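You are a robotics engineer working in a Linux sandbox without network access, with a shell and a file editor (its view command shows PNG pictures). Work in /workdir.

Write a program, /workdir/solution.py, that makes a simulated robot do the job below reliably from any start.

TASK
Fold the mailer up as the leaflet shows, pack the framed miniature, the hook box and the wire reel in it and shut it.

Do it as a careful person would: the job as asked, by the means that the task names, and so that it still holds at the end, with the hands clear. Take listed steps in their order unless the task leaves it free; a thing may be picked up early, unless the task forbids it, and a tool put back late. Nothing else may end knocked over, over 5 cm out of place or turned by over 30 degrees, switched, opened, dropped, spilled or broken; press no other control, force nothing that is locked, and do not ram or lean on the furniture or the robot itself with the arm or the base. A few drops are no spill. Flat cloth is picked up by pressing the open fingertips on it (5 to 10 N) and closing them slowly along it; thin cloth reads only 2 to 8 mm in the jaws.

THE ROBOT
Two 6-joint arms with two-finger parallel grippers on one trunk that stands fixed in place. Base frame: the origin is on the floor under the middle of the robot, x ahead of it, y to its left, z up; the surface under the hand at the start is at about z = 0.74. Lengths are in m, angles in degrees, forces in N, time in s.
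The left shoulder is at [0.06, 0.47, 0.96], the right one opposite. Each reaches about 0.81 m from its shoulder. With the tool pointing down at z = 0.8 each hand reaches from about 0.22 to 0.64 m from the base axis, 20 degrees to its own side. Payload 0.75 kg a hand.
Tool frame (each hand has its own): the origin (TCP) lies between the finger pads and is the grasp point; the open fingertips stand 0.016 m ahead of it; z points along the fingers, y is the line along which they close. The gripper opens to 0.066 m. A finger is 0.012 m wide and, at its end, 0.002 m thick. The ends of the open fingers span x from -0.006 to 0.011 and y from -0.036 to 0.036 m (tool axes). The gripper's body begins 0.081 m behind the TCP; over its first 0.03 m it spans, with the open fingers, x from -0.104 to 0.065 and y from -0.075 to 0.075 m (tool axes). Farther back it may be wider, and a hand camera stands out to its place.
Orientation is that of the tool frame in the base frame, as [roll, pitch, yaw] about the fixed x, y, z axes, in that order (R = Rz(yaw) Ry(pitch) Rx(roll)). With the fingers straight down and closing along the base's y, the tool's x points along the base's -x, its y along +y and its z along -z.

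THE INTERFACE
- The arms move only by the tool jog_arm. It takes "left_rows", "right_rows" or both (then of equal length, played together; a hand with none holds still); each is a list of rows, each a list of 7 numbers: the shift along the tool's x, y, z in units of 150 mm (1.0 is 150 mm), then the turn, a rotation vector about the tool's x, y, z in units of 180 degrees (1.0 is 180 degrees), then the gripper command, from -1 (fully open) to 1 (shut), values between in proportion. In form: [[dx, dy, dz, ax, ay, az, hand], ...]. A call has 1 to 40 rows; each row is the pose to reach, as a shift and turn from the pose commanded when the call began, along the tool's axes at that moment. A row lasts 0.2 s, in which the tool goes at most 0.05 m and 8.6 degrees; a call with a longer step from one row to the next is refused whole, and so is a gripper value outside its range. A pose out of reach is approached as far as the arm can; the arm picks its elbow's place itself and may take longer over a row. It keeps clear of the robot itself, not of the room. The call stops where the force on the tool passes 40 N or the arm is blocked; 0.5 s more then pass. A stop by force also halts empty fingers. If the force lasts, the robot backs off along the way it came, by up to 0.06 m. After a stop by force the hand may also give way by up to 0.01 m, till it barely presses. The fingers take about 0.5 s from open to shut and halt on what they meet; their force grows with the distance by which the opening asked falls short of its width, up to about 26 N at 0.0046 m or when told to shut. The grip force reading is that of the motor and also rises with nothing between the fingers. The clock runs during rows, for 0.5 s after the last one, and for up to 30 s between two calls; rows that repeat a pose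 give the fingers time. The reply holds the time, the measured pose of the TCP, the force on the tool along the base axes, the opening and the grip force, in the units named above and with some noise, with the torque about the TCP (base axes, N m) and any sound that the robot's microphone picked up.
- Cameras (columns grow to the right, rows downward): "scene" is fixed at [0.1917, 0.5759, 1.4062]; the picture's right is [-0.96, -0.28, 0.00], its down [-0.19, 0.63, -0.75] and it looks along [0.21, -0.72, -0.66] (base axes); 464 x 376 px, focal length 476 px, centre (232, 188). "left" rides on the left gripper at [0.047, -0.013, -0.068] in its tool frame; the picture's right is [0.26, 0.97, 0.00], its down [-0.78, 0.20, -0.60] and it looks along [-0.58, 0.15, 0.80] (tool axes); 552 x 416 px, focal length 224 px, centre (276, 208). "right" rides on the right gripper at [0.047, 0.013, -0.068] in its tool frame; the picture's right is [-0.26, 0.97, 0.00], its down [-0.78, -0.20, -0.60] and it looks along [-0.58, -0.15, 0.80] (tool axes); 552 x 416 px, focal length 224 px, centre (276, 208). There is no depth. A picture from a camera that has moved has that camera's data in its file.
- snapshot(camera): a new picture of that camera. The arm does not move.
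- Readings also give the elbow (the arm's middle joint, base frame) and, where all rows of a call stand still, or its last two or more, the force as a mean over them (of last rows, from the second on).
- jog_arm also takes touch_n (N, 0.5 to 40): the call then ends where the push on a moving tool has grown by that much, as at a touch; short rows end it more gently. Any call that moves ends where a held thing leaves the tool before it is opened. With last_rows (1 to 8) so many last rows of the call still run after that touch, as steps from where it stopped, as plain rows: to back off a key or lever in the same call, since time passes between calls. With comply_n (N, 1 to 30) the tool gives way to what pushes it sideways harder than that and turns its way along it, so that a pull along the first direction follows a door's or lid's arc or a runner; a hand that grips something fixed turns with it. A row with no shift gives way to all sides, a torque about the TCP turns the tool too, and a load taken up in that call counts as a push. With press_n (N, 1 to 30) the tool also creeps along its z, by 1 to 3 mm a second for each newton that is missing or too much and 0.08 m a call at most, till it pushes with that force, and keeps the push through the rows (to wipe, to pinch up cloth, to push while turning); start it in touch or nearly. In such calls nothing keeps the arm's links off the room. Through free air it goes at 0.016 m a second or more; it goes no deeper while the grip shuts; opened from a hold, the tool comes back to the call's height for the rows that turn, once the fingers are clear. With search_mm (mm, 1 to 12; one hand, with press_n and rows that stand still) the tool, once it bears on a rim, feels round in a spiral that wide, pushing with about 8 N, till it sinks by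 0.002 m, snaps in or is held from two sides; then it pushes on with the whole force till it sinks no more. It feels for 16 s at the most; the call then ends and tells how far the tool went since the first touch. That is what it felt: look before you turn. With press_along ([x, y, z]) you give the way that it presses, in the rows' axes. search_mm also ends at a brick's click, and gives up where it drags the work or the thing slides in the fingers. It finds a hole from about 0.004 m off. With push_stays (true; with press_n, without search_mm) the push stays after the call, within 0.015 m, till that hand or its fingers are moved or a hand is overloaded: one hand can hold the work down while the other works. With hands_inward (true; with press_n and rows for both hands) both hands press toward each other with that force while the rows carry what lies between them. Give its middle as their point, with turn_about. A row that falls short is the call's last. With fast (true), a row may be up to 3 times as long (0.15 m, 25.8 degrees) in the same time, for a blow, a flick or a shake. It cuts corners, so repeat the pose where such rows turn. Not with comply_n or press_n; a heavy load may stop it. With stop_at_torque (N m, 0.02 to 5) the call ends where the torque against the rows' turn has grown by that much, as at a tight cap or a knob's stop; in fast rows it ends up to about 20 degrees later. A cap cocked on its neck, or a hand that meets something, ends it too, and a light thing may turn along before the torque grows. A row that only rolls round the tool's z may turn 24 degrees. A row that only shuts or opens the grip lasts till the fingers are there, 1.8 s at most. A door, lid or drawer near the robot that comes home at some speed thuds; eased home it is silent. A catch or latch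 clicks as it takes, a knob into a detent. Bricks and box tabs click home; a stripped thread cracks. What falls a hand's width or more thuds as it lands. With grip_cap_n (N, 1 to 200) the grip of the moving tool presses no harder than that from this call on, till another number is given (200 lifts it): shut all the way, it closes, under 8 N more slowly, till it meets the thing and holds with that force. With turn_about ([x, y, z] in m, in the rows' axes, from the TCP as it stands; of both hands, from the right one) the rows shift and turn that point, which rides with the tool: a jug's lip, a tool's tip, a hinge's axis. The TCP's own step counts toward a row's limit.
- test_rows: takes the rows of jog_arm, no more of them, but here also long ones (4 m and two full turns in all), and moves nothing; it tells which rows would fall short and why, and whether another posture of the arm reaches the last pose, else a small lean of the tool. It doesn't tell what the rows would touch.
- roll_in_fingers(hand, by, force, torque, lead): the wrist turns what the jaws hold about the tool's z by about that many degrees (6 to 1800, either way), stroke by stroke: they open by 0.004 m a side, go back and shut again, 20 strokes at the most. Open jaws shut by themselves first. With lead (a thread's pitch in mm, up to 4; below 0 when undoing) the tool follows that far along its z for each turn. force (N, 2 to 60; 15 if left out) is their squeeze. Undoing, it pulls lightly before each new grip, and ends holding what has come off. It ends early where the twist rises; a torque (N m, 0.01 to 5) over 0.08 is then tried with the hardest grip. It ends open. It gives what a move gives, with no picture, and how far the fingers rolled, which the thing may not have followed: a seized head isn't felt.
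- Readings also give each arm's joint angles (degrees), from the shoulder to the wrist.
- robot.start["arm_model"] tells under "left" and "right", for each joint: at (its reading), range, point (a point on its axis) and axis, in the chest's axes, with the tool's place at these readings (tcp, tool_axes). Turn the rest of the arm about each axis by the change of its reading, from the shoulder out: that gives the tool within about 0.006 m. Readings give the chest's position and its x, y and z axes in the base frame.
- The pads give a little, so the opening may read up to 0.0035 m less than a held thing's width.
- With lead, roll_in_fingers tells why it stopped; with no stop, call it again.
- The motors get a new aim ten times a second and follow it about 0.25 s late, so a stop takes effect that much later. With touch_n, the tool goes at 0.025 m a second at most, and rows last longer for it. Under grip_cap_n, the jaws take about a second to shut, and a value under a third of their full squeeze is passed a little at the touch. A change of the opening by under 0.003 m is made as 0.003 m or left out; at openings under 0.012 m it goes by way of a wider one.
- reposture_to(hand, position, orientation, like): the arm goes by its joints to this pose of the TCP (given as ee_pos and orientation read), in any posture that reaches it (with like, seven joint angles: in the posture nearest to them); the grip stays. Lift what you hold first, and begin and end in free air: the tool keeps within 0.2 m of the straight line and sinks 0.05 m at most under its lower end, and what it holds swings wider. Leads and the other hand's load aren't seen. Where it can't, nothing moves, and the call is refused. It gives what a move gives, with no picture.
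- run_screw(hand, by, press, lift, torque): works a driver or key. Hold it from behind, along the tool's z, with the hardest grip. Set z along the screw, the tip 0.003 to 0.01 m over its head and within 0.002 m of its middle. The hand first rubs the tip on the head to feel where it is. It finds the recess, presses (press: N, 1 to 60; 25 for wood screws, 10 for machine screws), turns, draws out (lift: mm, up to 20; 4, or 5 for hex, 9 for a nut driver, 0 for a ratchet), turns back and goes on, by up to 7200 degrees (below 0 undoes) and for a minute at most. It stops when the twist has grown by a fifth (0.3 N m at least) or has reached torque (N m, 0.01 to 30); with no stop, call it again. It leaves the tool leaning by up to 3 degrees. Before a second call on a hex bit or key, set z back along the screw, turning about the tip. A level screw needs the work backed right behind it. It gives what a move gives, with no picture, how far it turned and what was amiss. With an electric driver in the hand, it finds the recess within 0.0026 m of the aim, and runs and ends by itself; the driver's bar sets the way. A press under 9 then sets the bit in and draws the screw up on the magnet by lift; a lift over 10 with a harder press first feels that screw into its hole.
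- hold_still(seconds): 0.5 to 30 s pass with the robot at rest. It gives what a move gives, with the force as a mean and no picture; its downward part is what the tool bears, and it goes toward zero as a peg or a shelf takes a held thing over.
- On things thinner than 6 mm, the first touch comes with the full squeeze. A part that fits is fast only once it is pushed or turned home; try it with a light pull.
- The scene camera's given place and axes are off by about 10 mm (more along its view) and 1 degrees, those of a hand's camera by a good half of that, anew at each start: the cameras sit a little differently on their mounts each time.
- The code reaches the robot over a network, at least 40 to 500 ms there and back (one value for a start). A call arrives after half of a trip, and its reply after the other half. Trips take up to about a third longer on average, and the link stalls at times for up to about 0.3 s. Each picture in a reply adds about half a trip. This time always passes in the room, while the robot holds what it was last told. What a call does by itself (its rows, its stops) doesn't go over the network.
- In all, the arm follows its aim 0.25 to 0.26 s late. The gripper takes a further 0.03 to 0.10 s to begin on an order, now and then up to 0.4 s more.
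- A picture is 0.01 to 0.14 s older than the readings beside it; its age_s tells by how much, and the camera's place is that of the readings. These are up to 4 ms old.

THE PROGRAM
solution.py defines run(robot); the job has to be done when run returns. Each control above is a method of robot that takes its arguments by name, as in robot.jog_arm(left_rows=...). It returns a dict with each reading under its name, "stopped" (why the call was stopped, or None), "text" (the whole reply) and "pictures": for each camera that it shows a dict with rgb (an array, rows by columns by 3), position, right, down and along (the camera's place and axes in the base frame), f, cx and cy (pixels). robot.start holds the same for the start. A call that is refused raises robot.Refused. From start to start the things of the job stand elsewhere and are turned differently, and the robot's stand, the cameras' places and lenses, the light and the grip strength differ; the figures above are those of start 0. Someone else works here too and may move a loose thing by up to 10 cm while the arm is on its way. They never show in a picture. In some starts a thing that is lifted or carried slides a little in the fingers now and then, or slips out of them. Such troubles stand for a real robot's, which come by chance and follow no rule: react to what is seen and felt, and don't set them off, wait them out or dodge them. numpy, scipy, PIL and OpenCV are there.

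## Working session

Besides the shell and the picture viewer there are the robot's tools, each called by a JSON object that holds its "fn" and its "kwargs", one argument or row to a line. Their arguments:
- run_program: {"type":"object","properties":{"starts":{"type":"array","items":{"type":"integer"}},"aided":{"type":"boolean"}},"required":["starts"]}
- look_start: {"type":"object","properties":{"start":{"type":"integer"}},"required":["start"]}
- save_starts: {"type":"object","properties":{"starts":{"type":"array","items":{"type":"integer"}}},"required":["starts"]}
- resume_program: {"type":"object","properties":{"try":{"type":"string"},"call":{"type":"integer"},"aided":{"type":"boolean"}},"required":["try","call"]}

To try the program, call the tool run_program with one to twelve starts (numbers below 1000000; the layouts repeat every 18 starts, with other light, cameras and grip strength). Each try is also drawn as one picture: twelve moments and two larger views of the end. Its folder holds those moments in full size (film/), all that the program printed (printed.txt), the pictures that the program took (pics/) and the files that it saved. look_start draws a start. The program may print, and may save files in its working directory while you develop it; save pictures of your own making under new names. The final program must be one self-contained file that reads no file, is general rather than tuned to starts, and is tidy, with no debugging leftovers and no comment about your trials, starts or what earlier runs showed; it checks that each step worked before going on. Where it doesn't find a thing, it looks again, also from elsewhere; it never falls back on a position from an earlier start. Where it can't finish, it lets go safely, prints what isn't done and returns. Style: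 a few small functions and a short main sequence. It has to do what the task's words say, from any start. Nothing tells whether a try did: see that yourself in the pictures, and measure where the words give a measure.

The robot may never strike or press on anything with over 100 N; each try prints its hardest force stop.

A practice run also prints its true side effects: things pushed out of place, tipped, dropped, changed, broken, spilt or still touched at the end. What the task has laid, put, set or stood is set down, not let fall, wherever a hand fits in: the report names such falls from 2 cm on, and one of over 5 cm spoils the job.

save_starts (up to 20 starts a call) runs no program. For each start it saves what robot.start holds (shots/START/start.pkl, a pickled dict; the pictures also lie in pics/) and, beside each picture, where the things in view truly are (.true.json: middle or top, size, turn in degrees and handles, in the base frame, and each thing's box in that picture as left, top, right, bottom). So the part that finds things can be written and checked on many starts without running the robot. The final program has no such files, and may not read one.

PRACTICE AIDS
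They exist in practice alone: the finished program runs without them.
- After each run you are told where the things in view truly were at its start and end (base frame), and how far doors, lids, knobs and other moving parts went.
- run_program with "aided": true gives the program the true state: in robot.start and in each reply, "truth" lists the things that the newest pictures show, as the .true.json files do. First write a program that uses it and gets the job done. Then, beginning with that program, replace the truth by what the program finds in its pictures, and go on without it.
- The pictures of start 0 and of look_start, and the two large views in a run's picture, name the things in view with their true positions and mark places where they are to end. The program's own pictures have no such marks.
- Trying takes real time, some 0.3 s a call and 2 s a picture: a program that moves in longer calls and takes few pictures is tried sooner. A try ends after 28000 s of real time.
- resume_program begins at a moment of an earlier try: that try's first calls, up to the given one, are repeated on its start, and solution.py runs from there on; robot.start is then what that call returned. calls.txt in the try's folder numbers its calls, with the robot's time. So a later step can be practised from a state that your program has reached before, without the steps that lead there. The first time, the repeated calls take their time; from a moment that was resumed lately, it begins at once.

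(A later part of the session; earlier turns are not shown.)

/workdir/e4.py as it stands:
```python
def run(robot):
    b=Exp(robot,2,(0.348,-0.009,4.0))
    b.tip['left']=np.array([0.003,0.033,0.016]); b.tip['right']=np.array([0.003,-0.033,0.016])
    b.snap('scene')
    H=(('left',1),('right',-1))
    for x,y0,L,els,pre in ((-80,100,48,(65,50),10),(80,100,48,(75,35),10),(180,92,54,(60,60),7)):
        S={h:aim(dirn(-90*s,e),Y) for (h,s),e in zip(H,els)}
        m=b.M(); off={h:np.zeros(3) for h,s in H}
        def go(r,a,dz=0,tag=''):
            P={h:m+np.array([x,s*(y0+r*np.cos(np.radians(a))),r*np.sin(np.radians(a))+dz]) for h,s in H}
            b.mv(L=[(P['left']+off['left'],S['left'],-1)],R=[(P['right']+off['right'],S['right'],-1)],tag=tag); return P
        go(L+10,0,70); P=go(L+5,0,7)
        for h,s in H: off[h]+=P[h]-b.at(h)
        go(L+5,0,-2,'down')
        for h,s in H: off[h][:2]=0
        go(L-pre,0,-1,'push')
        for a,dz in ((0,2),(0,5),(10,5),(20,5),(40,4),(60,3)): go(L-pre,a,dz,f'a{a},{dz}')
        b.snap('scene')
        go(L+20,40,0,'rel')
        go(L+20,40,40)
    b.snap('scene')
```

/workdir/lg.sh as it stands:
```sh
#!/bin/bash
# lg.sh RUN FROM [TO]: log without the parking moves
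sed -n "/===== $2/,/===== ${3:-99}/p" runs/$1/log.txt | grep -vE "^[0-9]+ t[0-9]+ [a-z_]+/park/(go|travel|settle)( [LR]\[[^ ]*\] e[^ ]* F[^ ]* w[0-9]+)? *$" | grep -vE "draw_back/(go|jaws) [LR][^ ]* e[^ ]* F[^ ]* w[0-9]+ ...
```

```bash
cd /workdir && cat src/p4.py src/dev.py
```

```text
# ---------------------------------------------------------------- packing

HAND_CORNERS = np.array([[65, 0, -82], [0, 76, -85], [0, -76, -85], *[[-104, y, z] for y in (-22, 22) for z in (-112, -152)]])


def carry_path(arm, name, turn):
    """Poses from the grasp on a thing, turned so from its place in the box, round the lid to that place."""
    thing, start, s = THINGS[name], arm.in_frame(placed(arm.job.things[name])[1])[0], arm.side
    (x, y), beside = thing.place, min(320, 235 + abs(turn))
    stops = np.array([(*start[:2], 8, turn), (*start[:2], 44, turn), (start[0], s * max(abs(start[1]), beside), 44, turn),
                      (20, s * beside, 44, 0), (x - 16, s * 235, 44, 0), (x - 16, s * 200, 92, 0), (x - 16, y, 92, 0),
                      (x - 6, y, 80, 0), (x - 4, y, 26, 0), (x, y, CARD + 8, 0)])
    steps = [*stops[:2], *np.linspace(*stops[2:4], 2 + int(abs(turn) / 10)), *stops[4:]]
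    return [(step[:3], rot(Z, step[3]) @ arm.hand(0, thing.lean, 180)) for step in steps]


def lane(arm):
    """A place beside the box where the hand has room to turn."""
    return vec(10, 345 * arm.side, 130)


def ease(arm, path, room):
    """The least margin of the joints, and of the hand from the leaflet, the mailer and the robot's stand."""
    (axes, origin), (p, R) = placed(arm.job.spot), path[0]
    path = [(q, R) for q in np.linspace(lane(arm), p + 80 * Z, 5)] + path
    joints = np.array([arm.joints(p, R) for p, R in path])
    if abs(np.diff(joints, axis=0)).max() > 2:
        return -99
    corners = np.vstack([p + HAND_CORNERS @ R.T for p, R in path[:-5]])
    in_base = corners @ axes.T + origin
    margins = [room_at(room, in_base), np.max(in_base[:, ::2] - (170, 845), 1),
               np.max(abs(corners) - (56, 105, 66), 1), np.max(abs(corners - 58 * X) - (8, 148, 230), 1)]
    return min(np.min(margins) / 3, *map(joint_room, joints))


def plan_carry(arm, name):
    """The easiest path, or None where the thing lies out of reach."""
    job, round_thing = arm.job, len(THINGS[name].outline) > 4
    room = room_map(without_things(job.table))
    turns = (job.things[name][2] - job.spot[2]) % 180 + np.arange(-360, 181, 20 if round_thing else 180)
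    paths = {turn: carry_path(arm, name, turn) for turn in turns}
    margins = {turn: ease(arm, path, room) for turn, path in paths.items()}
    turn = max(turns, key=lambda turn: min(margins[turn], 10) - abs(turn) / 100)
    return paths[turn] if margins[turn] > 2 else None


def search_thing(job, name):
    """Look over both sides of the table, beginning where the thing was last seen, and then into the box."""
    first = job.left if job.things.pop(name, Y)[1] > 0 else job.right
    for arm in first, job.other(first):
        arm.park()
        spots = (spot_thing(view, name) for view in chain([snap(arm)], overview(arm)))
        spot = next((spot for spot in spots if spot is not None), None)
        arm.park()
        if spot is not None:
            job.things[name] = spot
            return
    seen = any(seen_in_box(view, name) for view in peek_in_box(first))
    first.park()
    if not seen:
        raise Trouble(f'the {name} is not in sight')
    job.packed.add(name)


def peek_in_box(arm):
    for y in (60, -20):
        arm.travel(vec(-25, y * arm.side, 140), arm.hand(0, 20), OPEN)
        yield snap(arm)


def hover(arm, name, p, R):
    """Go to a pose above the thing and look at it once more; tells whether it still lies as it did."""
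    job = arm.job
    arm.travel(lane(arm), R, OPEN)
    arm.go((p, R))
    spot = spot_thing(snap(arm), name)
    if spot is None:
        search_thing(job, name)
        return False
    moved, job.things[name] = np.linalg.norm((spot - job.things[name])[:2]), spot
    return moved < 15


def drag_thing(arm, name):
    """Press on the thing and draw it toward the place beside the box."""
    def top():
        return arm.in_frame(placed(arm.job.things[name])[1])[0] + THINGS[name].height * Z

    p = top()
    away = p - arm.in_frame(vec(60, 470 * arm.side, 0))[0]
    turn = rot(Z, np.degrees(np.arctan2(away[1], away[0])))
    R = next((turn @ arm.hand(0, k) for k in range(10, 45, 5) if arm.joints(p, turn @ arm.hand(0, k))[1] < np.radians(60)),
             turn @ arm.hand(0, 45))
    if hover(arm, name, p - 85 * R[:, 2], R):
        p = top()
        arm.go((p + 12 * Z, R, 16))
        arm.go((p,), (p, R, None, -5 * Z), step=5)
        way = (vec(60, 330 * arm.side, 0) - p) * (1, 1, 0)
        to = p + min(75, np.linalg.norm(way)) * unit(way)
        arm.go((to, R, None, -5 * Z), (to,), (to + 70 * Z, R, OPEN), step=10)
        arm.job.things[name][:2] += (placed(arm.job.spot)[0] @ (to - p))[:2]


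def holds(arm, name):
    return abs(arm.width + 1 - THINGS[name].width) < 5


def carry(arm, name, path):
    """Take the thing along the path into the box; if that fails with it in the hand, put it back."""
    arm.go((path[0][0] + 22 * Z, path[0][1]))
    arm.go(path[0], step=6)
    if arm.lag()[2] > 4:
        raise Trouble(f'the fingers came down on the {name}')
    arm.jaws(THINGS[name].width + 3)
    arm.jaws(0)
    done = 1
    try:
        for end, step in ((2, 10), (len(path) - 5, 20), (len(path) - 3, 20), (len(path) - 1, 10), (len(path), 5)):
            if not holds(arm, name):
                raise Trouble(f'the {name} is not in the fingers')
            arm.go(*path[done:end], step=step)
            done = end
        if not holds(arm, name) or arm.lag()[2] > 9:
            raise Trouble(f'the {name} did not go down into the box')
    except Trouble:
        if holds(arm, name):
            arm.go(*path[:done][::-1], step=15)
            arm.jaws(OPEN)
        raise
    arm.jaws(min(OPEN, THINGS[name].width + 6))
    arm.go(*path[-2:-5:-1], step=12)
    arm.go(path[-5])


def withdraw(arm):
    p, R = arm.pose(arm.goal)
    arm.go((vec(p[0], p[1], max(p[2], 100)), R), (lane(arm),))
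    arm.park()


def pack(job, name):
    for _ in range(8):
        if name not in job.things and name not in job.packed:
            search_thing(job, name)
        if name in job.packed:
            return
        arm = job.left if job.left.in_frame(placed(job.things[name])[1])[0][1] > 0 else job.right
        look(arm)
        try:
            path = plan_carry(arm, name)
            if path is None:
                drag_thing(arm, name)
            elif hover(arm, name, path[0][0] + 80 * Z, path[0][1]):
                carry(arm, name, plan_carry(arm, name) or path)
                job.packed.add(name)
            withdraw(arm)
        except Trouble as trouble:
            print(trouble)
            arm.draw_back(70, OPEN)
            withdraw(arm)
            search_thing(job, name)
    raise Trouble(f'the {name} cannot be picked up')


# ---------------------------------------------------------------- the steps

def survey(job):
    """Calibrate both arms on the flat blank, and find the things and the free table."""
    start_views = [View(arm, job.robot.start['pictures'][arm.name]) for arm in job.arms]
    job.spot = search_mailer(start_views, job.spot, {})
    views, tips, fits = list(overview(job.right)), {}, []
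    for arm in job.arms:
        own = []
        for p, R in calibration_poses(arm):
            arm.travel(p, R, OPEN)
            own.append(snap(arm))
        tips[arm] = find_fingertips(own)
        values, support = calibrate(own, {arm: tips[arm]}, align(arm, own[::2], job.spot), (20, 12, 8, 5, 3))
        if support < 90 * len(own):
            raise Trouble('the flat blank is not seen well enough')
        job.spot = values[:3]
        fits.append(values)
        views += own + (list(overview(arm)) if arm is job.left else [])
    job.spot = calibrate(views, tips, np.r_[(fits[0][:3] + fits[1][:3]) / 2, fits[0][3:], fits[1][3:]], (8, 5, 3, 3))[0][:3]
    job.table = map_table(views, job.spot)
    for name in THINGS:
        spots = [spot for spot in (spot_thing(view, name) for view in views) if spot is not None]
        if spots:
            job.things[name] = min(spots, key=lambda spot: np.linalg.norm((spots - spot)[:, :2], axis=1).sum())
    for arm in job.arms[::-1]:
        arm.park()


def panel(arm, name):
    return name if name in PANELS else f'{arm.name} {name}'


def expect(arm, angles):
    """Tell the next look which bends may have come about; paired panels are those on this arm's side."""
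    arm.job.expected |= {panel(arm, name): angle for name, angle in angles.items()}


def bend(arm, action, least, expected):
    """Do the action, and again if need be, till the first of the expected panels is seen bent by at least that angle."""
    job, name = arm.job, panel(arm, next(iter(expected)))
    for tries in range(4):
        if tries or job.angles[name] < least:
            look(arm)
        if job.angles[name] >= least:
            return
        if tries < 3:
            expect(arm, expected)
            try:
                action(arm)
            except Trouble as trouble:
                print(trouble)
                let_go(arm)
    raise Trouble(f'the {name} panel is not bent far enough')


@contextmanager
def held(arm, hold, *where):
    """This hand holds the mailer while the other one works."""
    look(arm)
    hold(arm, *where)
    yield arm.job.other(arm)
    let_go(arm)


def bring_within_reach(job):
    if any(arm.lean_to_reach(vec(80, 105 * arm.side, 0), 15) > 22 for arm in job.arms):
        arm = min(job.arms, key=lambda arm: arm.joints(CARD * Z, arm.hand())[1])
        look(arm)
        drag_blank(arm)
        job.other(arm).park()


def fold_back_ears(job):
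    for holder in job.right, job.left:
        with held(holder, hold_base) as arm:
            bend(arm, fold_back_ear, 75, {'back ear': 92})


def start_walls(job):
    """With the lid off the table, there is room to slide the mailer to where both arms reach all of it."""
    left, right = job.arms
    if job.angles['back'] < 24:
        with held(left, hold_base, 0, 45):
            bend(right, lambda arm: bend_back_wall(arm, 72), 24, {'back': 34})
    if job.angles['front'] < 16:
        take_back_ear(right)
        slide_to(right, better_spot(job, job.angles))
        let_go(right)
        look(left)
        bend(right, start_front_wall, 16, {'front': 30})
    with held(left, hold_base, -22, 45, 22):
        bend(right, lambda arm: bend_back_wall(arm, 93), 42, {'back': 50})


def raise_front_wall(job):
    with held(job.left, hold_base, 28, 28, 8, 18) as arm:
        bend(arm, fold_front_wall, 76, {'front': 86, 'left front ear': -3, 'right front ear': -3})
        bend(arm, start_side_flap, 11, {'inner wall': 22, 'wall top': 3})
    with held(job.right, hold_base, 0, 25) as arm:
        bend(arm, start_side_flap, 11, {'inner wall': 22, 'wall top': 3})


def fold_front_ears(job):
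    for holder in job.arms:
        with held(holder, hold_front_wall) as arm:
            bend(arm, fold_front_ear, 75, {'front ear': 92})
            if arm is job.left:
                steer_front_wall(holder, 94)
                job.angles['front'] = 86


def roll_side_wall(arm):
    job = arm.job
    bend(arm, raise_side_wall, 30, {'outer wall': 44, 'wall top': 6, 'inner wall': 38})
    expect(arm, {'outer wall': 51, 'wall top': 45, 'inner wall': 40})
    crease_wall_top(arm)
    job.heard = ''
    bend(arm, roll_wall, 78, {'outer wall': 90, 'wall top': 80, 'inner wall': 99})
    for force in (14, 19, 24):
        if 'click' not in job.heard:
            press_wall_top(arm, force)
            job.wait(3)
            arm.park()


def roll_side_walls(job):
    for holder, hold in (job.right, raise_back_wall), (job.left, hold_side_wall):
        if job.angles[job.other(holder).name + ' outer wall'] < 78:
            expect(holder, {'back': 46} if hold is raise_back_wall else {})
            with held(holder, hold) as arm:
                roll_side_wall(arm)


def centre_box(job):
    spot = better_spot(job, job.angles, 165)
    if apart(spot, job.spot) > 45:
        arm = job.left if job.spot[1] + spot[1] > 0 else job.right
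        look(arm)
        hold_side_wall(arm, 1)
        slide_to(arm, spot)
        let_go(arm)


def pack_things(job):
    for name in THINGS:
        pack(job, name)
    job.things, job.table = {}, without_things(job.table)


def fold_lid_flaps(job):
    centre_box(job)
    with held(job.left, hold_side_wall) as arm:
        bend(arm, crease_tuck, 40, {'tuck': 58, 'lid': 2})
        bend(arm, fold_wing, 78, {'wing': 94, 'lid': -3})
    with held(job.right, hold_side_wall) as arm:
        bend(arm, fold_wing, 78, {'wing': 94, 'lid': -3})


def close_lid(job):
    with held(job.left, press_wall_top) as arm:
        bend(arm, tip_lid, 25, {'lid': 35})
        bend(arm, shut_lid, 82, {'lid': 90, 'tuck': 90})


STEPS = {'look the table over': survey,
         'bring the blank within reach': bring_within_reach,
         'fold the back ears': fold_back_ears,
         'start the front and back walls': start_walls,
         'raise the front wall': raise_front_wall,
         'fold the front ears': fold_front_ears,
         'roll the side walls over': roll_side_walls,
         'slide the box within reach': centre_box,
         'pack the things': pack_things,
         'fold the lid wings and the tuck flap': fold_lid_flaps,
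         'shut the lid': close_lid}


def hands_off(job):
    for arm in job.arms:
        for move in let_go, Arm.park:
            try:
                move(arm)
                break
            except Trouble as trouble:
                print(trouble)


def attempt(job, step):
    """Try a step up to three times; tells whether it worked."""
    for _ in range(3):
        try:
            step(job)
            return True
        except Trouble as trouble:
            print(trouble)
            hands_off(job)
    return False


def run(robot):
    job, to_do = Job(robot), list(STEPS)
    while to_do and attempt(job, STEPS[to_do[0]]):
        to_do.pop(0)
    print('Not done: ' + ', '.join(to_do) if to_do else 'The mailer is folded, packed and shut.')


# ================================================================ development harness
import pickle, sys, time, traceback, base64
np.set_printoptions(precision=1, suppress=True, linewidth=200)
def short(n):
    if not n.startswith('mailer '): return None
    n = n[7:].replace('lid wing', 'wing')
    return {'front wall': 'front', 'back wall': 'back', 'tuck flap': 'tuck'}.get(n, n)
def tiny(n): return n if ' ' not in n else n[0].upper() + {'outer wall': 'o', 'wall top': 't', 'inner wall': 'i', 'front ear': 'fe', 'back ear': 'be', 'wing': 'w'}[n.split(' ', 1)[1]]
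def ints(v): return ','.join(str(int(round(x))) for x in v)
class Spy:
    def __init__(s, robot):
        s.r, s.start, s.Refused = robot, robot.start, robot.Refused
        s.n, s.job, s.angles, s.told, s.spots, s.toldspots, s.shots, s.clock = 0, None, {}, {}, {}, {}, [], robot.start['clock']
        open('log.txt', 'w'); s.log = open('log.txt', 'a', buffering=1); s.note(robot.start)
    def note(s, r):
        s.clock = r.get('clock', s.clock)
        for t in r.get('truth', []):
            if 'now' in t: s.angles[short(t['name'])] = t['now']
            elif not short(t['name']): s.spots[t['name']] = vec(t['centre'][0] * 1000, t['centre'][1] * 1000, t['yaw'] + 90 * (t['name'] == 'mailer'), t['centre'][2] * 1000 - TABLE, t.get('tilt', 0))
    def changes(s):
        o = []
        for n, a in s.angles.items():
            if abs(a - s.told.get(n, 0)) > 1.5: o.append(f'{tiny(n)}={a:.0f}'); s.told[n] = a
        for n, p in s.spots.items():
            if abs(p - s.toldspots.get(n, 0 * p)).max() > 1.5:
                s.toldspots[n] = p
                if s.job: axes, origin = placed(s.job.spot); p = np.r_[(axes.T @ (vec(p[0], p[1], 0) - origin))[:2], p[2] - s.job.spot[2], p[3:]]
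                o.append(f'{n[0].upper()}[{ints(p)}]')
        return ' '.join(o)
    def __getattr__(s, name):
        def call(**kw):
            f, who = sys._getframe(1), []
            while f:
                if f.f_code.co_name not in ('call', 'play', 'run', '<genexpr>', '<listcomp>', '<lambda>', 'stage') and f.f_globals is globals(): who.append(f.f_code.co_name)
                f = f.f_back
            who = '/'.join(who[:3][::-1])
            try: r = getattr(s.r, name)(**kw)
            except s.Refused as e:
                s.n += 1; s.log.write(f'{s.n} {who} REFUSED {e}\n'); raise
            s.n += 1; s.note(r); o = ''
            if name == 'snapshot':
                c = kw['camera']
                s.shots.append(dict(n=s.n, cam=c, who=who, pic={k: v for k, v in r['pictures'][c].items() if k != 'rgb'}, angles=dict(s.angles), spots=dict(s.spots), seen=[t['name'] for t in r.get('truth', [])],
                                    belief=(s.job.spot.copy(), dict(s.job.angles), dict(s.job.things)), expected=dict(s.job.expected)))
                pickle.dump(s.shots, open('shots.pkl', 'wb'))
            elif s.job:
                for a in s.job.arms:
                    if a.name + '_rows' in kw or (name == 'hold_still' and kw['seconds'] > 0.6 and a.gap < 60):
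                        a.read(r); o += f' {a.name[0].upper()}[{ints(a.pose()[0])}] e[{ints(a.lag())}] F[{ints(placed(s.job.spot)[0].T @ a.force)}] w{a.width:.0f}'
                        if joint_room(a.q) < 2: o += f' Q[{ints(np.degrees(a.q))}]'
                o += ''.join(' !' + l[:150] for l in r['text'].split('\n') if l.strip() and not l.startswith(('stops so far', 'clock', 'left_', 'right_', 'chest', 'left joints', 'right joints')))
            c = s.changes()
            if not (name == 'hold_still' and not o and not c): s.log.write(f'{s.n} t{s.clock:.0f} {who}{o} {c}\n')
            return r
        return call
def say(job, *a):
    t = ' '.join(map(str, a)); job.robot.log.write('# ' + t + '\n')


# ---- truth-checked looks, stage saves
USE_TRUTH, RESUME, LAST = False, None, 99
def believed(job, spot):
    """a true spot in the frame that the calibration settled on"""
    (A, a), (B, b) = placed(job.frames[0]), placed(job.frames[1])
    return vec(*(B @ A.T @ (placed(spot)[1] - a) + b)[:2], spot[2] + job.frames[1][2] - job.frames[0][2])
real_look = look
def look(arm):
    job, spy = arm.job, arm.job.robot
    expected, before = dict(job.expected), dict(job.angles)
    spy.context = dict(expected=expected)
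    if type(spy.r).__name__ == 'Fake':
        job.angles |= job.expected; job.expected = {}; return
    try: real_look(arm)
    except Trouble:
        if not USE_TRUTH: raise
        say(job, 'LOOK FAILED'); job.expected = {}
    if 'mailer' not in spy.spots: return
    true, seen = believed(job, spy.spots['mailer']), [short(n) for n in spy.shots[-1]['seen']]
    e = job.spot - true; bad = {n: (job.angles[n], spy.angles[n]) for n in seen if n in spy.angles and abs(job.angles[n] - spy.angles[n]) > 5}
    wrong = np.linalg.norm(e[:2]) > 3 or abs(e[2]) > 1.5
    say(job, 'look err', e, *[f'{tiny(n)} {a:.0f}/{b:.0f}' for n, (a, b) in bad.items()], 'WRONG' * int(wrong))
    if USE_TRUTH:
        if wrong: job.spot = true
        for n in seen:
            if n in spy.angles and (n in expected or job.angles[n] or abs(spy.angles[n]) > 3): job.angles[n] = spy.angles[n]
        for n in expected:
            if n not in seen: job.angles[n] = expected[n]
def save(job, k):
    spy = job.robot; job.robot = None
    pickle.dump((spy.n, k, pickle.dumps(job.__dict__ | dict(arms=None, left=job.left.__dict__ | dict(job=None), right=job.right.__dict__ | dict(job=None))), spy.angles, spy.spots), open(f'stage{k}.pkl', 'wb')); job.robot = spy
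def run(robot):
    spy = Spy(robot); first = 0
    pickle.dump(robot.start, open('start.pkl', 'wb'))
    if RESUME:
        n, first, state, spy.angles, spy.spots = pickle.loads(RESUME); state = pickle.loads(state); spy.n = n; spy.note(robot.start)
        job = Job.__new__(Job); job.__dict__.update(state); job.robot = spy
        for h in 'left', 'right':
            arm = Arm.__new__(Arm); arm.__dict__.update(state[h]); arm.job = job; setattr(job, h, arm)
        job.arms = job.left, job.right
    else: job = Job(spy)
    spy.job = job
    for k, (name, step) in list(enumerate(STEPS.items()))[first:LAST + 1]:
        if k: save(job, k)
        say(job, '=====', k, name); t = time.process_time()
        for i in range(TRIES):
            try: step(job); break
            except Trouble as e:
                print(k, 'TROUBLE', e); hands_off(job)
        else: break
        if k == 0 and 'mailer' in spy.spots: job.frames = spy.spots['mailer'].copy(), job.spot.copy()
        say(job, 'state', *[f'{tiny(n)}={a:.0f}' for n, a in spy.angles.items() if abs(a) > 1], 'spot', job.spot, f'cpu {time.process_time() - t:.0f}')
    save(job, 99)
TRIES = 3
_print = print
def print(*a):
    _print(*a); open('log.txt', 'a').write('# PRINT ' + ' '.join(map(str, a)) + '\n')
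```

```bash
cd /workdir && W=200 ./lg.sh 059_start4 9 10 | head -120
```

```text
# ===== 9 fold the lid wings and the tuck flap
543 more_views/snap 
# look err [ 0.7 -0.6 -0.7] 
545 pinch/go L[-18,100,42] e[1,0,1] F[-3,5,1] w43 
546 pinch/jaws L[-18,100,42] e[1,0,1] F[-4,4,2] w16 
547 pinch/jaws L[-17,100,42] e[1,1,1] F[-3,2,0] w9 Li=101
548 pinch/go L[-17,101,42] e[2,1,1] F[2,-3,15] w9 
550 more_views/snap 
# look err [ 1.1 -0.9 -0.9] 
551 pinch/travel R[55,-130,228] e[1,0,-1] F[-4,-1,0] w37 front=89
552 pinch/go R[54,-64,203] e[0,0,0] F[-4,-2,1] w37 
553 pinch/jaws R[54,-63,202] e[0,1,-1] F[-4,-2,1] w10 
554 pinch/jaws R[55,-63,202] e[1,1,-1] F[-2,-2,1] w2 
555 crease_tuck/go R[18,-63,164] e[-3,1,0] F[-4,-2,3] w2 lid=3 tuck=96
556 crease_tuck/wait L[-19,101,41] e[1,1,1] F[2,-3,14] w9 R[19,-63,164] e[-3,1,0] F[-3,-1,2] w2 
557 crease_tuck/go R[21,-63,178] e[-4,1,-8] F[-1,2,-3] w4 lid=2 tuck=70
564 more_views/snap 
567 more_views/snap 
# look err [ 0.9  0.1 -0.6] 
571 more_views/snap 
# look err [ 1.  -0.5 -0.5] 
573 fold_wing/go R[75,-123,100] e[0,-1,0] F[-3,-2,2] w0 
574 over_bend/go R[64,-78,101] e[21,-20,1] F[-2,-14,7] w0 Rw=55 M[9,14,5,1,0] F[7,49,5,11,0] H[44,-20,95,11,0] W[1,-25,115,11,0]
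575 over_bend/wait L[-18,107,40] e[0,8,-1] F[-2,4,18] w9 R[65,-77,101] e[22,-19,1] F[0,-12,6] w0 
576 over_bend/go R[20,-103,100] e[0,1,0] F[-3,-1,1] w0 Rw=30 M[-12,8,-6,1,0] F[-8,43,-6,11,0] H[17,-32,84,11,0] W[-28,-28,103,11,0]
578 draw_back/go R[16,-158,144] e[0,0,-1] F[2,3,-3] w0 lid=11
580 park/travel R[-56,-200,174] e[-1,0,-1] F[4,2,0] w66 tuck=56
582 more_views/snap 
585 more_views/snap W[-26,-29,104,11,0]
# look err [ 0.6  0.3 -0. ] Rw 94/30 
588 draw_back/go L[-15,96,42] e[1,1,2] F[0,2,-2] w9 lid=9 tuck=59 M[15,4,6,3,1] F[11,39,6,13,1] H[50,-29,95,13,1] W[6,-35,116,13,1]
589 draw_back/jaws L[-14,95,43] e[2,-1,2] F[1,0,-2] w34 lid=7 M[14,4,6,1,0] F[11,39,6,11,0] H[50,-29,96,11,0] W[6,-35,116,11,0]
590 draw_back/go L[-46,94,104] e[-2,1,0] F[3,-3,-3] w34 lid=5 tuck=55
594 more_views/snap 
# look err [ 1.5 -0.4 -0.3] Rw 94/30 
596 pinch/go R[-18,-98,42] e[1,2,1] F[-3,-4,4] w43 tuck=66
597 pinch/jaws R[-17,-97,42] e[1,2,2] F[-2,-1,3] w16 
598 pinch/jaws R[-17,-97,42] e[2,2,2] F[-3,-3,2] w9 M[4,8,1,1,0] F[3,42,1,11,0] H[36,-29,90,11,0]
599 pinch/go R[-17,-98,42] e[2,2,1] F[3,6,13] w9 W[-8,-32,111,12,0]
601 more_views/snap 
# look err [ 0.6 -0.6 -1.3] Rw 94/30 
603 fold_wing/go L[73,122,100] e[-2,0,0] F[-5,2,0] w0 
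604 over_bend/go L[56,70,103] e[14,12,3] F[-1,7,4] w0 Lw=22 lid=18 M[-7,5,6,1,0] F[-10,39,6,11,0] H[28,-29,96,11,0] W[-16,-36,117,11,0]
605 over_bend/wait L[57,69,102] e[14,11,2] F[0,6,3] w0 R[-18,-102,41] e[0,0,1] F[0,0,15] w9 
606 over_bend/go L[21,105,100] e[1,1,0] F[-4,2,2] w0 Lw=13 M[-15,7,10,1,0] F[-21,40,10,11,0] H[23,-25,99,11,0] W[-21,-35,121,11,0]
608 draw_back/go L[15,159,144] e[-2,1,-1] F[4,-2,-3] w0 lid=11
610 park/travel L[-55,200,174] e[0,0,-1] F[4,-2,0] w66 tuck=55
612 more_views/snap 
615 more_views/snap M[-13,6,9,1,0]
617 park/travel L[-55,202,175] e[0,2,0] F[3,-1,-2] w66 F[-19,40,9,11,0]
# look err [-0.3 -0.3  0. ] Rw 94/30 tuck 61/55 
618 fold_wing/travel L[74,193,172] e[-1,1,2] F[-4,0,1] w0 H[37,-33,89,11,0]
619 fold_wing/go L[75,124,100] e[0,2,0] F[-4,3,2] w0 W[-7,-35,110,11,0]
620 over_bend/go L[40,59,98] e[-2,1,-2] F[-3,4,3] w0 Lw=146 M[15,0,-6,1,0] F[19,35,-6,11,0] H[43,-40,83,11,0] W[-2,-38,104,11,0]
621 over_bend/wait L[41,57,99] e[-1,0,-1] F[-3,3,2] w0 R[-16,-102,40] e[-1,0,0] F[-1,2,14] w9 
622 over_bend/go L[20,103,100] e[0,-1,0] F[-2,2,2] w0 Lw=86
626 park/travel L[-57,202,174] e[-2,2,-1] F[3,-3,-1] w66 tuck=58
628 more_views/snap 
631 more_views/snap 
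# look err [ 0.3 -0.9 -0.2] Rw 94/30 Lw 53/86 
635 fold_wing/go L[75,123,98] e[0,1,-2] F[-5,2,2] w0 
636 over_bend/go L[38,57,97] e[-4,-1,-3] F[-4,4,2] w0 Lw=169 lid=9 M[5,5,0,1,0] F[6,39,0,11,0] H[37,-33,90,11,0] W[-8,-34,111,11,0]
637 over_bend/wait L[39,56,97] e[-3,-2,-3] F[-3,3,1] w0 R[-16,-100,41] e[0,-1,0] F[0,1,13] w9 
638 over_bend/go L[20,104,99] e[0,0,-1] F[-4,2,1] w0 Lw=101
642 park/travel L[-55,200,174] e[0,0,-1] F[4,-3,-2] w66 tuck=62
644 more_views/snap 
647 more_views/snap 
# look err [-0.1 -0.9 -0.7] Rw 94/30 Lw 53/101 
# PRINT 9 TROUBLE the left wing panel is not bent far enough
655 draw_back/go R[-15,-98,43] e[1,1,2] F[0,-1,-3] w9 M[3,8,1,3,1] F[3,42,2,12,1] H[36,-29,91,13,1] W[-9,-33,112,13,1]
656 draw_back/jaws R[-14,-97,43] e[2,1,3] F[-1,-2,-2] w34 Ri=97 M[3,8,1,1,0] H[37,-29,91,11,0] W[-9,-33,112,11,0]
657 draw_back/go R[-45,-99,105] e[-1,1,0] F[0,0,-3] w34 tuck=55
661 more_views/snap 
# look err [ 0.6 -0.9 -0.1] Rw 94/30 Lw 53/101 
663 pinch/go L[-18,99,41] e[0,0,1] F[-4,4,3] w44 lid=7 tuck=64
664 pinch/jaws L[-18,99,42] e[1,0,1] F[-3,4,2] w17 
665 pinch/jaws L[-16,99,42] e[2,0,1] F[-3,3,3] w9 H[37,-33,90,11,0]
666 pinch/go L[-16,100,41] e[2,0,1] F[3,-3,12] w9 
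668 draw_back/jaws L[-15,99,44] e[3,-1,3] F[2,-1,-2] w34 tuck=59
669 draw_back/go L[-49,102,103] e[-2,2,-2] F[2,-4,-1] w34 tuck=55
673 more_views/snap 
# look err [ 1.  -1.1 -0.6] Rw 94/30 Lw 53/101 
675 pinch/go R[-19,-98,42] e[0,2,1] F[-2,-4,3] w44 tuck=64
676 pinch/jaws R[-18,-98,42] e[1,2,1] F[-2,-5,3] w17 
677 pinch/jaws R[-17,-98,42] e[2,2,1] F[-2,-2,3] w9 M[3,8,1,2,0] F[3,42,0,11,0] W[-9,-32,111,11,0]
678 pinch/go R[-17,-98,42] e[1,2,1] F[1,2,13] w9 
680 more_views/snap 
# look err [ 0.3 -1.1 -1.1] Rw 94/30 Lw 53/101 
682 fold_wing/go L[75,123,100] e[0,0,0] F[-6,2,2] w0 
683 over_bend/go L[37,57,97] e[-6,0,-3] F[-5,4,2] w0 Lw=169 H[37,-34,90,11,0]
684 over_bend/wait L[37,57,98] e[-5,-1,-2] F[-3,2,3] w0 R[-17,-100,41] e[1,1,1] F[1,3,14] w9 
685 over_bend/go L[19,106,100] e[-1,2,0] F[-5,1,2] w0 Lw=102
691 more_views/snap 
692 more_views/travel L[0,231,175] e[0,1,0] F[-2,1,1] w66 M[4,4,0,1,0]
694 more_views/snap 
695 park/go L[0,231,176] e[0,1,1] F[-4,1,0] w66 W[-9,-36,111,11,0]
# look err [ 0.2 -0.2 -0.6] Rw 94/30 Lw 53/102 
698 fold_wing/go L[74,124,99] e[-1,2,-1] F[-6,2,2] w0 
699 over_bend/go L[39,57,97] e[-4,-1,-3] F[-6,4,2] w0 Rt=83 Lw=170 F[5,39,0,11,0] H[38,-35,89,11,0]
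700 over_bend/wait L[40,56,97] e[-3,-2,-3] F[-4,3,2] w0 R[-17,-100,41] e[1,1,1] F[0,2,14] w9 M[5,4,0,1,0] W[-8,-35,110,11,0]
701 over_bend/go L[19,105,98] e[-1,1,-2] F[-4,1,1] w0 Lw=102
707 more_views/snap 
710 more_views/snap 
# look err [ 0.6 -0.8 -0.6] Rw 94/30 Lw 53/102 
714 fold_wing/go L[73,122,100] e[-2,0,-1] F[-5,1,2] w0 
715 over_bend/go L[38,57,98] e[-5,-1,-2] F[-5,3,3] w0 Lw=169
716 over_bend/wait L[39,56,98] e[-4,-2,-2] F[-4,3,2] w0 R[-16,-100,41] e[1,0,1] F[0,1,13] w9 F[5,40,0,11,0]
717 over_bend/go L[20,106,98] e[0,2,-2] F[-5,2,1] w0 Lw=102
723 more_views/snap 
726 more_views/snap 
728 park/travel L[-57,200,175] e[-2,0,0] F[5,-1,-1] w66 W[-8,-36,111,11,0]
# look err [ 0.7 -0.7 -0.2] Rw 94/30 Lw 53/102 
# PRINT 9 TROUBLE the left wing panel is not bent far enough
735 draw_back/go R[-16,-98,42] e[2,1,2] F[0,-2,-3] w9 F[1,42,1,11,0] W[-9,-33,112,12,0]
736 draw_back/jaws R[-16,-98,43] e[2,2,2] F[0,0,-2] w34 tuck=62
737 draw_back/go R[-46,-99,105] e[0,2,0] F[1,0,-3] w34 tuck=55
741 more_views/snap 
# look err [ 0.8 -1.2 -0.1] Rw 94/30 Lw 53/102 
743 pinch/go R[-20,-97,42] e[-1,3,1] F[-1,-4,3] w44 tuck=65
744 pinch/jaws R[-19,-97,41] e[0,2,0] F[-3,-4,3] w17 
```

```bash
cd /workdir && W=200 ./lg.sh 059_start11 9 10 | head -120
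```

```text
# ===== 9 fold the lid wings and the tuck flap
569 more_views/snap 
# look err [ 0.3 -0.2 -0.3] 
571 pinch/go L[-19,100,39] e[-1,0,-2] F[-3,4,2] w43 
572 pinch/jaws L[-18,101,39] e[1,1,-2] F[-2,5,2] w16 
573 pinch/jaws L[-18,100,39] e[1,1,-2] F[-4,6,2] w9 
574 pinch/go L[-18,100,39] e[1,1,-2] F[1,-2,13] w9 
576 more_views/snap 
# look err [-0.2 -1.2 -0.3] 
577 pinch/travel R[54,-130,229] e[0,0,1] F[-2,0,1] w38 F[2,32,-180,11,0]
578 pinch/go R[54,-65,202] e[0,0,0] F[-4,-2,1] w38 
579 pinch/jaws R[55,-64,202] e[1,0,-1] F[-3,-2,0] w10 
580 pinch/jaws R[55,-64,202] e[1,1,-1] F[0,-1,1] w2 
581 crease_tuck/go R[20,-64,164] e[-2,0,1] F[-4,-4,5] w2 lid=3 tuck=97 F[1,32,180,11,0]
582 crease_tuck/wait L[-18,102,38] e[0,1,-2] F[0,-2,12] w9 R[20,-64,164] e[-1,0,0] F[-3,-3,4] w2 F[1,32,-180,11,0]
583 crease_tuck/go R[20,-64,176] e[-5,1,-10] F[0,3,-5] w6 tuck=74
590 more_views/snap 
592 snap/wait front=90
593 more_views/snap 
# look err [-0.1 -0.4  0.2] 
597 more_views/snap 
# look err [-0.5 -0.7  0. ] 
599 fold_wing/go R[75,-122,100] e[0,0,0] F[-4,-2,1] w0 
600 over_bend/go R[38,-57,99] e[-4,1,-1] F[-4,-4,3] w0 Rw=170 M[0,-2,1,1,0] H[30,-37,91,11,0]
601 over_bend/wait L[-17,102,38] e[0,2,-3] F[-1,-1,13] w9 R[39,-56,99] e[-3,2,-1] F[-4,-3,2] w0 W[-15,-41,-3,11,0]
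602 over_bend/go R[19,-105,99] e[-1,-1,-1] F[-4,-2,1] w0 Rw=101
606 park/travel R[-55,-200,174] e[0,0,-1] F[4,3,-2] w66 tuck=70
608 more_views/snap 
609 more_views/travel R[0,-230,175] e[0,0,0] F[-3,-1,-1] w66 F[3,33,-179,11,0]
611 more_views/snap 
# look err [-0.5  0.4  0.1] Rw 94/101 
615 draw_back/jaws L[-16,98,41] e[2,0,0] F[-1,1,-2] w34 tuck=68
616 draw_back/go L[-47,102,102] e[-1,3,-2] F[1,-2,-2] w34 tuck=56 F[2,29,-180,11,0]
620 more_views/snap 
# look err [-0.4  0.2 -0.4] Rw 94/101 
622 pinch/go R[-18,-98,42] e[0,1,1] F[-4,-5,4] w44 lid=-1 tuck=72 M[-1,-3,0,2,0]
623 pinch/jaws R[-17,-98,42] e[1,2,1] F[-1,-3,3] w16 
624 pinch/jaws R[-17,-98,42] e[2,2,1] F[-3,-5,4] w9 M[0,-1,-1,2,0] F[3,32,-180,11,0]
625 pinch/go R[-17,-98,42] e[2,2,1] F[3,4,13] w9 
627 more_views/snap 
# look err [-0.1 -0.8  0.1] Rw 94/101 
629 fold_wing/go L[75,123,97] e[0,1,-3] F[-6,2,2] w0 
630 over_bend/go L[64,82,95] e[22,25,-5] F[-2,13,5] w0 Lw=57 M[4,-12,-4,2,0] F[7,22,177,11,0] H[31,-49,87,12,0] W[-15,-50,-7,12,0]
631 over_bend/wait L[65,81,95] e[23,23,-5] F[0,12,4] w0 R[-19,-107,41] e[1,-5,1] F[-2,-4,18] w9 
632 over_bend/go L[19,106,97] e[-1,2,-3] F[-5,2,1] w0 Lw=32 M[-17,-5,7,1,0] F[-20,28,-172,11,0] H[17,-37,98,11,0] W[-28,-47,4,11,0]
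634 draw_back/go L[15,158,143] e[-2,0,-2] F[5,-2,-2] w0 lid=9
636 park/travel L[-56,201,174] e[-1,1,-1] F[3,-2,-1] w66 tuck=58
638 more_views/snap 
640 snap/wait F[-18,28,-172,11,0]
641 more_views/snap 
# look err [-0.6 -1.1 -0.5] Rw 94/101 Lw 94/31 tuck 70/59 
644 draw_back/go R[-17,-98,42] e[0,0,1] F[1,1,-3] w9 lid=7 tuck=62 M[8,-3,-5,2,0] F[12,30,-184,12,0] H[34,-41,85,12,0] W[-12,-41,-9,12,0]
646 draw_back/go R[-46,-97,104] e[-1,-2,-1] F[3,3,-2] w34 lid=2 tuck=56
# state Lfe=90 front=90 Lo=90 Lt=83 Ri=100 Li=97 Rt=80 Lbe=90 back=91 Rbe=90 Ro=90 Rw=101 Rfe=90 Lw=31 lid=2 tuck=56 spot [355.4 -14.7   6.7] cpu 3
# ===== 10 shut the lid
```

```bash
cd /workdir && cat off.py v/e4.py && cat dry.py | head -80 && cat clr2.py
```

```text
"""offline helpers"""
import glob,json,pickle,sys,time
for f in ('p1','p2','p3','p4'): exec(compile(open(f'/workdir/src/{f}.py').read(),f,'exec'))
np.set_printoptions(precision=1,suppress=True,linewidth=170)
class Still:
    Refused=KeyError
    def __init__(s,start): s.start=start
    def reposture_to(s,**k): raise KeyError
def shot(n):
    st=pickle.load(open(f'/workdir/shots/{n}/start.pkl','rb')); T={}
    for f in glob.glob(f'/workdir/shots/{n}/pics/*.true.json'):
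        for t in json.load(open(f))['things']: T[t['name']]=t
    return Job(Still(st)),T
def tspot(t,add=0): return vec(t['centre'][0]*1000,t['centre'][1]*1000,t['yaw']+add)
def overlay(view,slabs,pairs=None,sc=1):
    im=cv2.resize(view.rgb.clip(0,255).astype('u1')[...,::-1],None,fx=sc,fy=sc,interpolation=cv2.INTER_CUBIC)
    for p,_,h in slabs:
        for u in view.project(p[view.depth(p)>15]): cv2.circle(im,tuple(np.int32((u+.5)*sc).tolist()),0 if sc<2 else 1,(255,0,0),-1)
    if pairs is not None:
        for u in pairs[2]: cv2.circle(im,tuple(np.int32((u+.5)*sc).tolist()),1,(0,0,255),-1)
    return im
def sheet(ims,cols,fn='v/a.png',sc=1):
    ims=[cv2.resize(i,None,fx=sc,fy=sc,interpolation=cv2.INTER_AREA) for i in ims]; ims+=[ims[0]*0]*(-len(ims)%cols)
    cv2.imwrite(fn,np.vstack([np.hstack(ims[i:i+cols]) for i in range(0,len(ims),cols)]))
def label(im,t): cv2.putText(im,str(t),(4,22),0,0.7,(255,0,255),2); return im
def loadrun(d):
    d=glob.glob(f'/workdir/runs/{d}')[0]; job=Job(Still(pickle.load(open(d+'/start.pkl','rb')))); S=pickle.load(open(d+'/shots.pkl','rb'))
    F=sorted((f for f in glob.glob(d+'/pics/*.png') if '/000_' not in f),key=lambda f:int(f.split('/')[-1].split('_')[0]))
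    for s,f in zip(S,F):
        assert s['cam'] in f; s['file']=f; s['arm']=job.left if s['cam']=='left' else job.right
    return job,S
def getview(s): return View(s['arm'],dict(s['pic'],rgb=cv2.imread(s['file'])[...,::-1]))
def offcal(job,S):
    """the survey, again, from a run's pictures"""
    S=[s for s in S if 'survey' in s['who'] or 'overview' in s['who']]; C=[s for s in S if 'overview' not in s['who']]
    job.spot=search_mailer([View(arm, job.robot.start['pictures'][arm.name]) for arm in job.arms],vec(*WORK_SPOT),{})
    O=[s for s in S if 'overview' in s['who']]
    views=[getview(s) for s in O if s['arm'] is job.right][:4]+[getview(s) for s in O if s['arm'] is job.left][:4]; tips={}; fits=[]
    for arm in job.arms:
        own=[getview(s) for s in C if s['arm'] is arm][:14]; tips[arm]=find_fingertips(own)
        x,sup=calibrate(own,{arm:tips[arm]},align(arm,own[::2],job.spot),(20,12,8,5,3)); job.spot=x[:3]; fits.append(x); views+=own
    x=calibrate(views,tips,np.r_[(fits[0][:3]+fits[1][:3])/2,fits[0][3:],fits[1][3:]],(8,5,3,3))[0]; job.spot=x[:3]
    job.table=map_table(views,job.spot); job.frames=S[0]['spots']['mailer'].copy(),job.spot.copy()
    for name in THINGS:
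        spots=[spot for spot in (spot_thing(view,name) for view in views) if spot is not None]
        if spots: job.things[name]=min(spots,key=lambda spot:np.linalg.norm((spots-spot)[:,:2],axis=1).sum())
    return x,views
def believed(job, spot):
    (A, a), (B, b) = placed(job.frames[0]), placed(job.frames[1])
    return vec(*(B @ A.T @ (placed(spot)[1] - a) + b)[:2], spot[2] + job.frames[1][2] - job.frames[0][2])
def tiny(n): return n if ' ' not in n else n[0].upper() + {'outer wall': 'o', 'wall top': 't', 'inner wall': 'i', 'front ear': 'fe', 'back ear': 'be', 'wing': 'w'}[n.split(' ', 1)[1]]
def load(run,fresh=False):
    job,S=loadrun(run); f=f'/workdir/v/cal_{run}.pkl'
    import os
    if fresh or not os.path.exists(f):
        x,_=offcal(job,S); pickle.dump((x,job.table,job.things,job.frames),open(f,'wb'))
    x,job.table,job.things,job.frames=pickle.load(open(f,'rb')); job.spot=x[:3]
    for arm,own in zip(job.arms,x[3:].reshape(2,-1)): arm.calibrate(own)
    return job,S
exec(open('/workdir/off.py').read())
ims=[]
for a in sys.argv[2:]:
    r,n=a.split(':'); job,S=load(r if '_' in r else '058_start'+r); s=[s for s in S if s['n']==int(n)][0]; v=getview(s); job.spot=s['belief'][0]
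    if sys.argv[1]=='look':
        spot,ang,sup=fit_mailer([v],s['belief'][0],s['belief'][1],s['expected']); sl=mailer_slabs(spot,ang); ims.append(label(overlay(v,sl,v.find_edges(sl,3),1),a)); print(a,s['expected'],sup)
        continue
    name=[n for n in THINGS if n[0]==sys.argv[1]][0]; sp=spot_thing(v,name); im=overlay(v,thing_slabs(name,sp) if sp is not None else [])
    c=v.colours; m=np.zeros_like(im); m[c['table']]=(0,120,0); m[c['card']]=(0,90,160); m[c[name]]=(255,255,255)
    ims+=[label(im,a),m]
sheet(ims,4 if sys.argv[1]!='look' else 3,sc=.62 if sys.argv[1]!='look' else .85)
"""dry run over layouts: python3 dry.py 0 1 2"""
import sys,os,subprocess,numpy as np,pickle
sys.path.insert(0,'/workdir'); import fake
src=''.join(open(f'/workdir/src/{f}.py').read() for f in ('p1','p2','p3','p4','dev','stub'))
open('/tmp/dry_solution.py','w').write(src)
os.makedirs('/tmp/fk',exist_ok=True); os.chdir('/tmp/fk')
for n in map(int,sys.argv[1:]):
    G=fake.load('/tmp/dry_solution.py'); r=fake.Fake(n,G); G['run'](r); W={}; P={}
    for side,q,gap,who,*_ in G['TRACE']:
        m=G['joint_room'](q)
        if m<W.get((who,side),(3,))[0]: W[who,side]=m,np.degrees(q).round().astype(int).tolist()
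        p,R=G['forward'](side,q); c=p+np.array([[65,0,-82],[-104,0,-112],[-104,0,-152],[0,76,-85],[0,-76,-85],[0,0,-235],[0,0,16]])@R.T
        m=np.max((c[:,::2]-(165,838)),1).min()
        if m<P.get((who,side),12): P[who,side]=m
    print(n,'clock',round(r.clock),*[f'\n   J {k[0]} {k[1]} {v[0]:.0f} {v[1]}' for k,v in W.items()],*[f'\n   P {k[0]} {k[1]} {v:.0f}' for k,v in P.items()])
    pickle.dump(G['TRACE'],open(f'/tmp/fk/trace{n}.pkl','wb'))
"""clearance of the hand's parts along a dry-run trace"""
exec(open('/workdir/off.py').read())
from scipy.spatial import cKDTree
from functools import lru_cache
def loft(secs,st=4.):
    P=[]
    for (d0,*a),(d1,*b) in zip(secs,secs[1:]):
        for t in np.linspace(0,1,int(np.ceil((d1-d0)/st))+1):
            x0,x1,y0,y1=np.array(a)*(1-t)+np.array(b)*t; d=d0+(d1-d0)*t
            xs=np.linspace(x0,x1,int(abs(x1-x0)/st)+2); ys=np.linspace(y0,y1,int(abs(y1-y0)/st)+2)
            for i,x in enumerate(xs):
                for j,y in enumerate(ys):
                    if t in (0,1) or i in (0,len(xs)-1) or j in (0,len(ys)-1): P.append((x,y,16-d))
    return np.array(P)
@lru_cache(None)
def handpts(side,w):
    H={}; w=w/2
    for n,s in (('f+',1),('f-',-1)):
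        P=loft([(0,-2,8,w,w+2),(30,-15,19,w+1,w+19),(58,-28,29,w+4,w+29),(65,-23,23,w+4,w+29),(85,-23,23,w+6,w+30)],4.)*[1,s,1]
        H['tip'+n[1]]=P[P[:,2]>0]; H[n]=P[P[:,2]<=0]
    c=-13*side
    H['rail']=loft([(85,-25,25,-76,76),(109,-25,25,-76,76)],6.); H['cam']=loft([(82,40,68,c-11,c+11),(105,25,68,c-11,c+11)],5.)
    H['motor']=loft([(109,-43,20,-22,22),(150,-43,20,-24,24),(235,-40,35,-38,38)],8.); H['brk']=loft([(112,-104,-43,-22,22),(152,-104,-43,-22,22)],7.)
    return H
def cloud(side,q,gap,spot):
    p,R=forward(side,q); A,o=placed(spot); H={n:(P@R.T+p-o)@A for n,P in handpts(side,round(gap)).items()}
    pts,ax,_=links(q); sh=vec(60,470*side,960); el,wr=pts[2]+sh,pts[3]+sh; a=unit(el-wr); u=unit(np.cross(a,Z+.01)); v=np.cross(a,u)
    H['fore']=(np.array([wr+(el-wr)*t+33*(np.cos(f)*u+np.sin(f)*v) for t in np.linspace(0,1,20) for f in np.linspace(0,6.28,12)])-o)@A
    return H
def pdist(P,name,F):
    R,t=F[name]; L=(P-t)@R; Q=PANELS[name].outline[:,:2]; E=np.roll(Q,-1,0)-Q
    D=L[:,None,:2]-Q; s=np.clip((D*E).sum(2)/(E*E).sum(1),0,1); de=np.linalg.norm(D-s[...,None]*E,axis=2).min(1)
    ins=((E[:,0]*D[...,1]-E[:,1]*D[...,0])>=0).all(1)
    return np.hypot(np.where(ins,0,de),np.maximum(abs(L[:,2])-1.5,0))
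def clear(H,ang,skip=(),other=None,tips=False):
    F=panel_frames(ang); out=[]
    for n,P in H.items():
        if n[:3]=='tip' and not tips: continue
        if n[:3]!='tip' and n[0]!='f' or n=='fore': out.append((P[:,2].min(),n,'table'))
        for m in PANELS:
            if m not in skip: out.append((pdist(P,m,F).min(),n,m))
    if other is not None:
        for k,Q in other.items():
            T=cKDTree(Q)
            for n,P in H.items(): out.append((T.query(P[::2],distance_upper_bound=60)[0].min(),n,'other '+k))
    return sorted(out)
def show(o,k=3): return '; '.join(f'{a}-{b} {d:.0f}' for d,a,b in o[:k])
def drawing(Hs,ang,sc=1.1,views=((0,1),(1,2),(0,2)),size=(480,420)):
    F=panel_frames(ang); T=[]
    for a,b in views:
        im=np.full((*size,3),255,'u1'); f=lambda P:np.int32(np.c_[size[1]/2+P[:,a]*sc*(-1 if a==1 else 1),(size[0]/2 if b==1 else size[0]-20)-P[:,b]*sc])
        for H,c in zip(Hs,((200,120,0),(0,0,220),(0,150,0),(150,0,150))):
            for P in H.values(): cv2.polylines(im,[cv2.convexHull(f(P))],True,c,1,cv2.LINE_AA)
        for n,(R,t) in F.items(): cv2.polylines(im,[f(PANELS[n].outline@R.T+t)],True,(0,0,0),1,cv2.LINE_AA)
        T.append(im)
    return np.hstack(T)
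if __name__=='__main__':
    T=pickle.load(open(f'/tmp/fk/trace{sys.argv[1]}.pkl','rb')); last=None; acc={}
    def flush():
        o=sorted((d,*k) for k,d in acc.items() if d<(25 if k[1].startswith('other') else 8))
        if o: print(last,show(o,6))
    for side,q,gap,who,spot,ang,exp,oq,og in T[::2]:
        if len(sys.argv)>2 and not any(k in who for k in sys.argv[2:]): continue
        if (who,side)!=last: flush(); acc={}; last=who,side
        H=cloud(side,q,gap,spot); free='park' in who
        for d,a,b in clear(H,ang|exp if free else ang,skip=() if free else exp,other=cloud(-side,oq,og,spot),tips=free): acc[a,b]=min(d,acc.get((a,b),99))
    flush()
```

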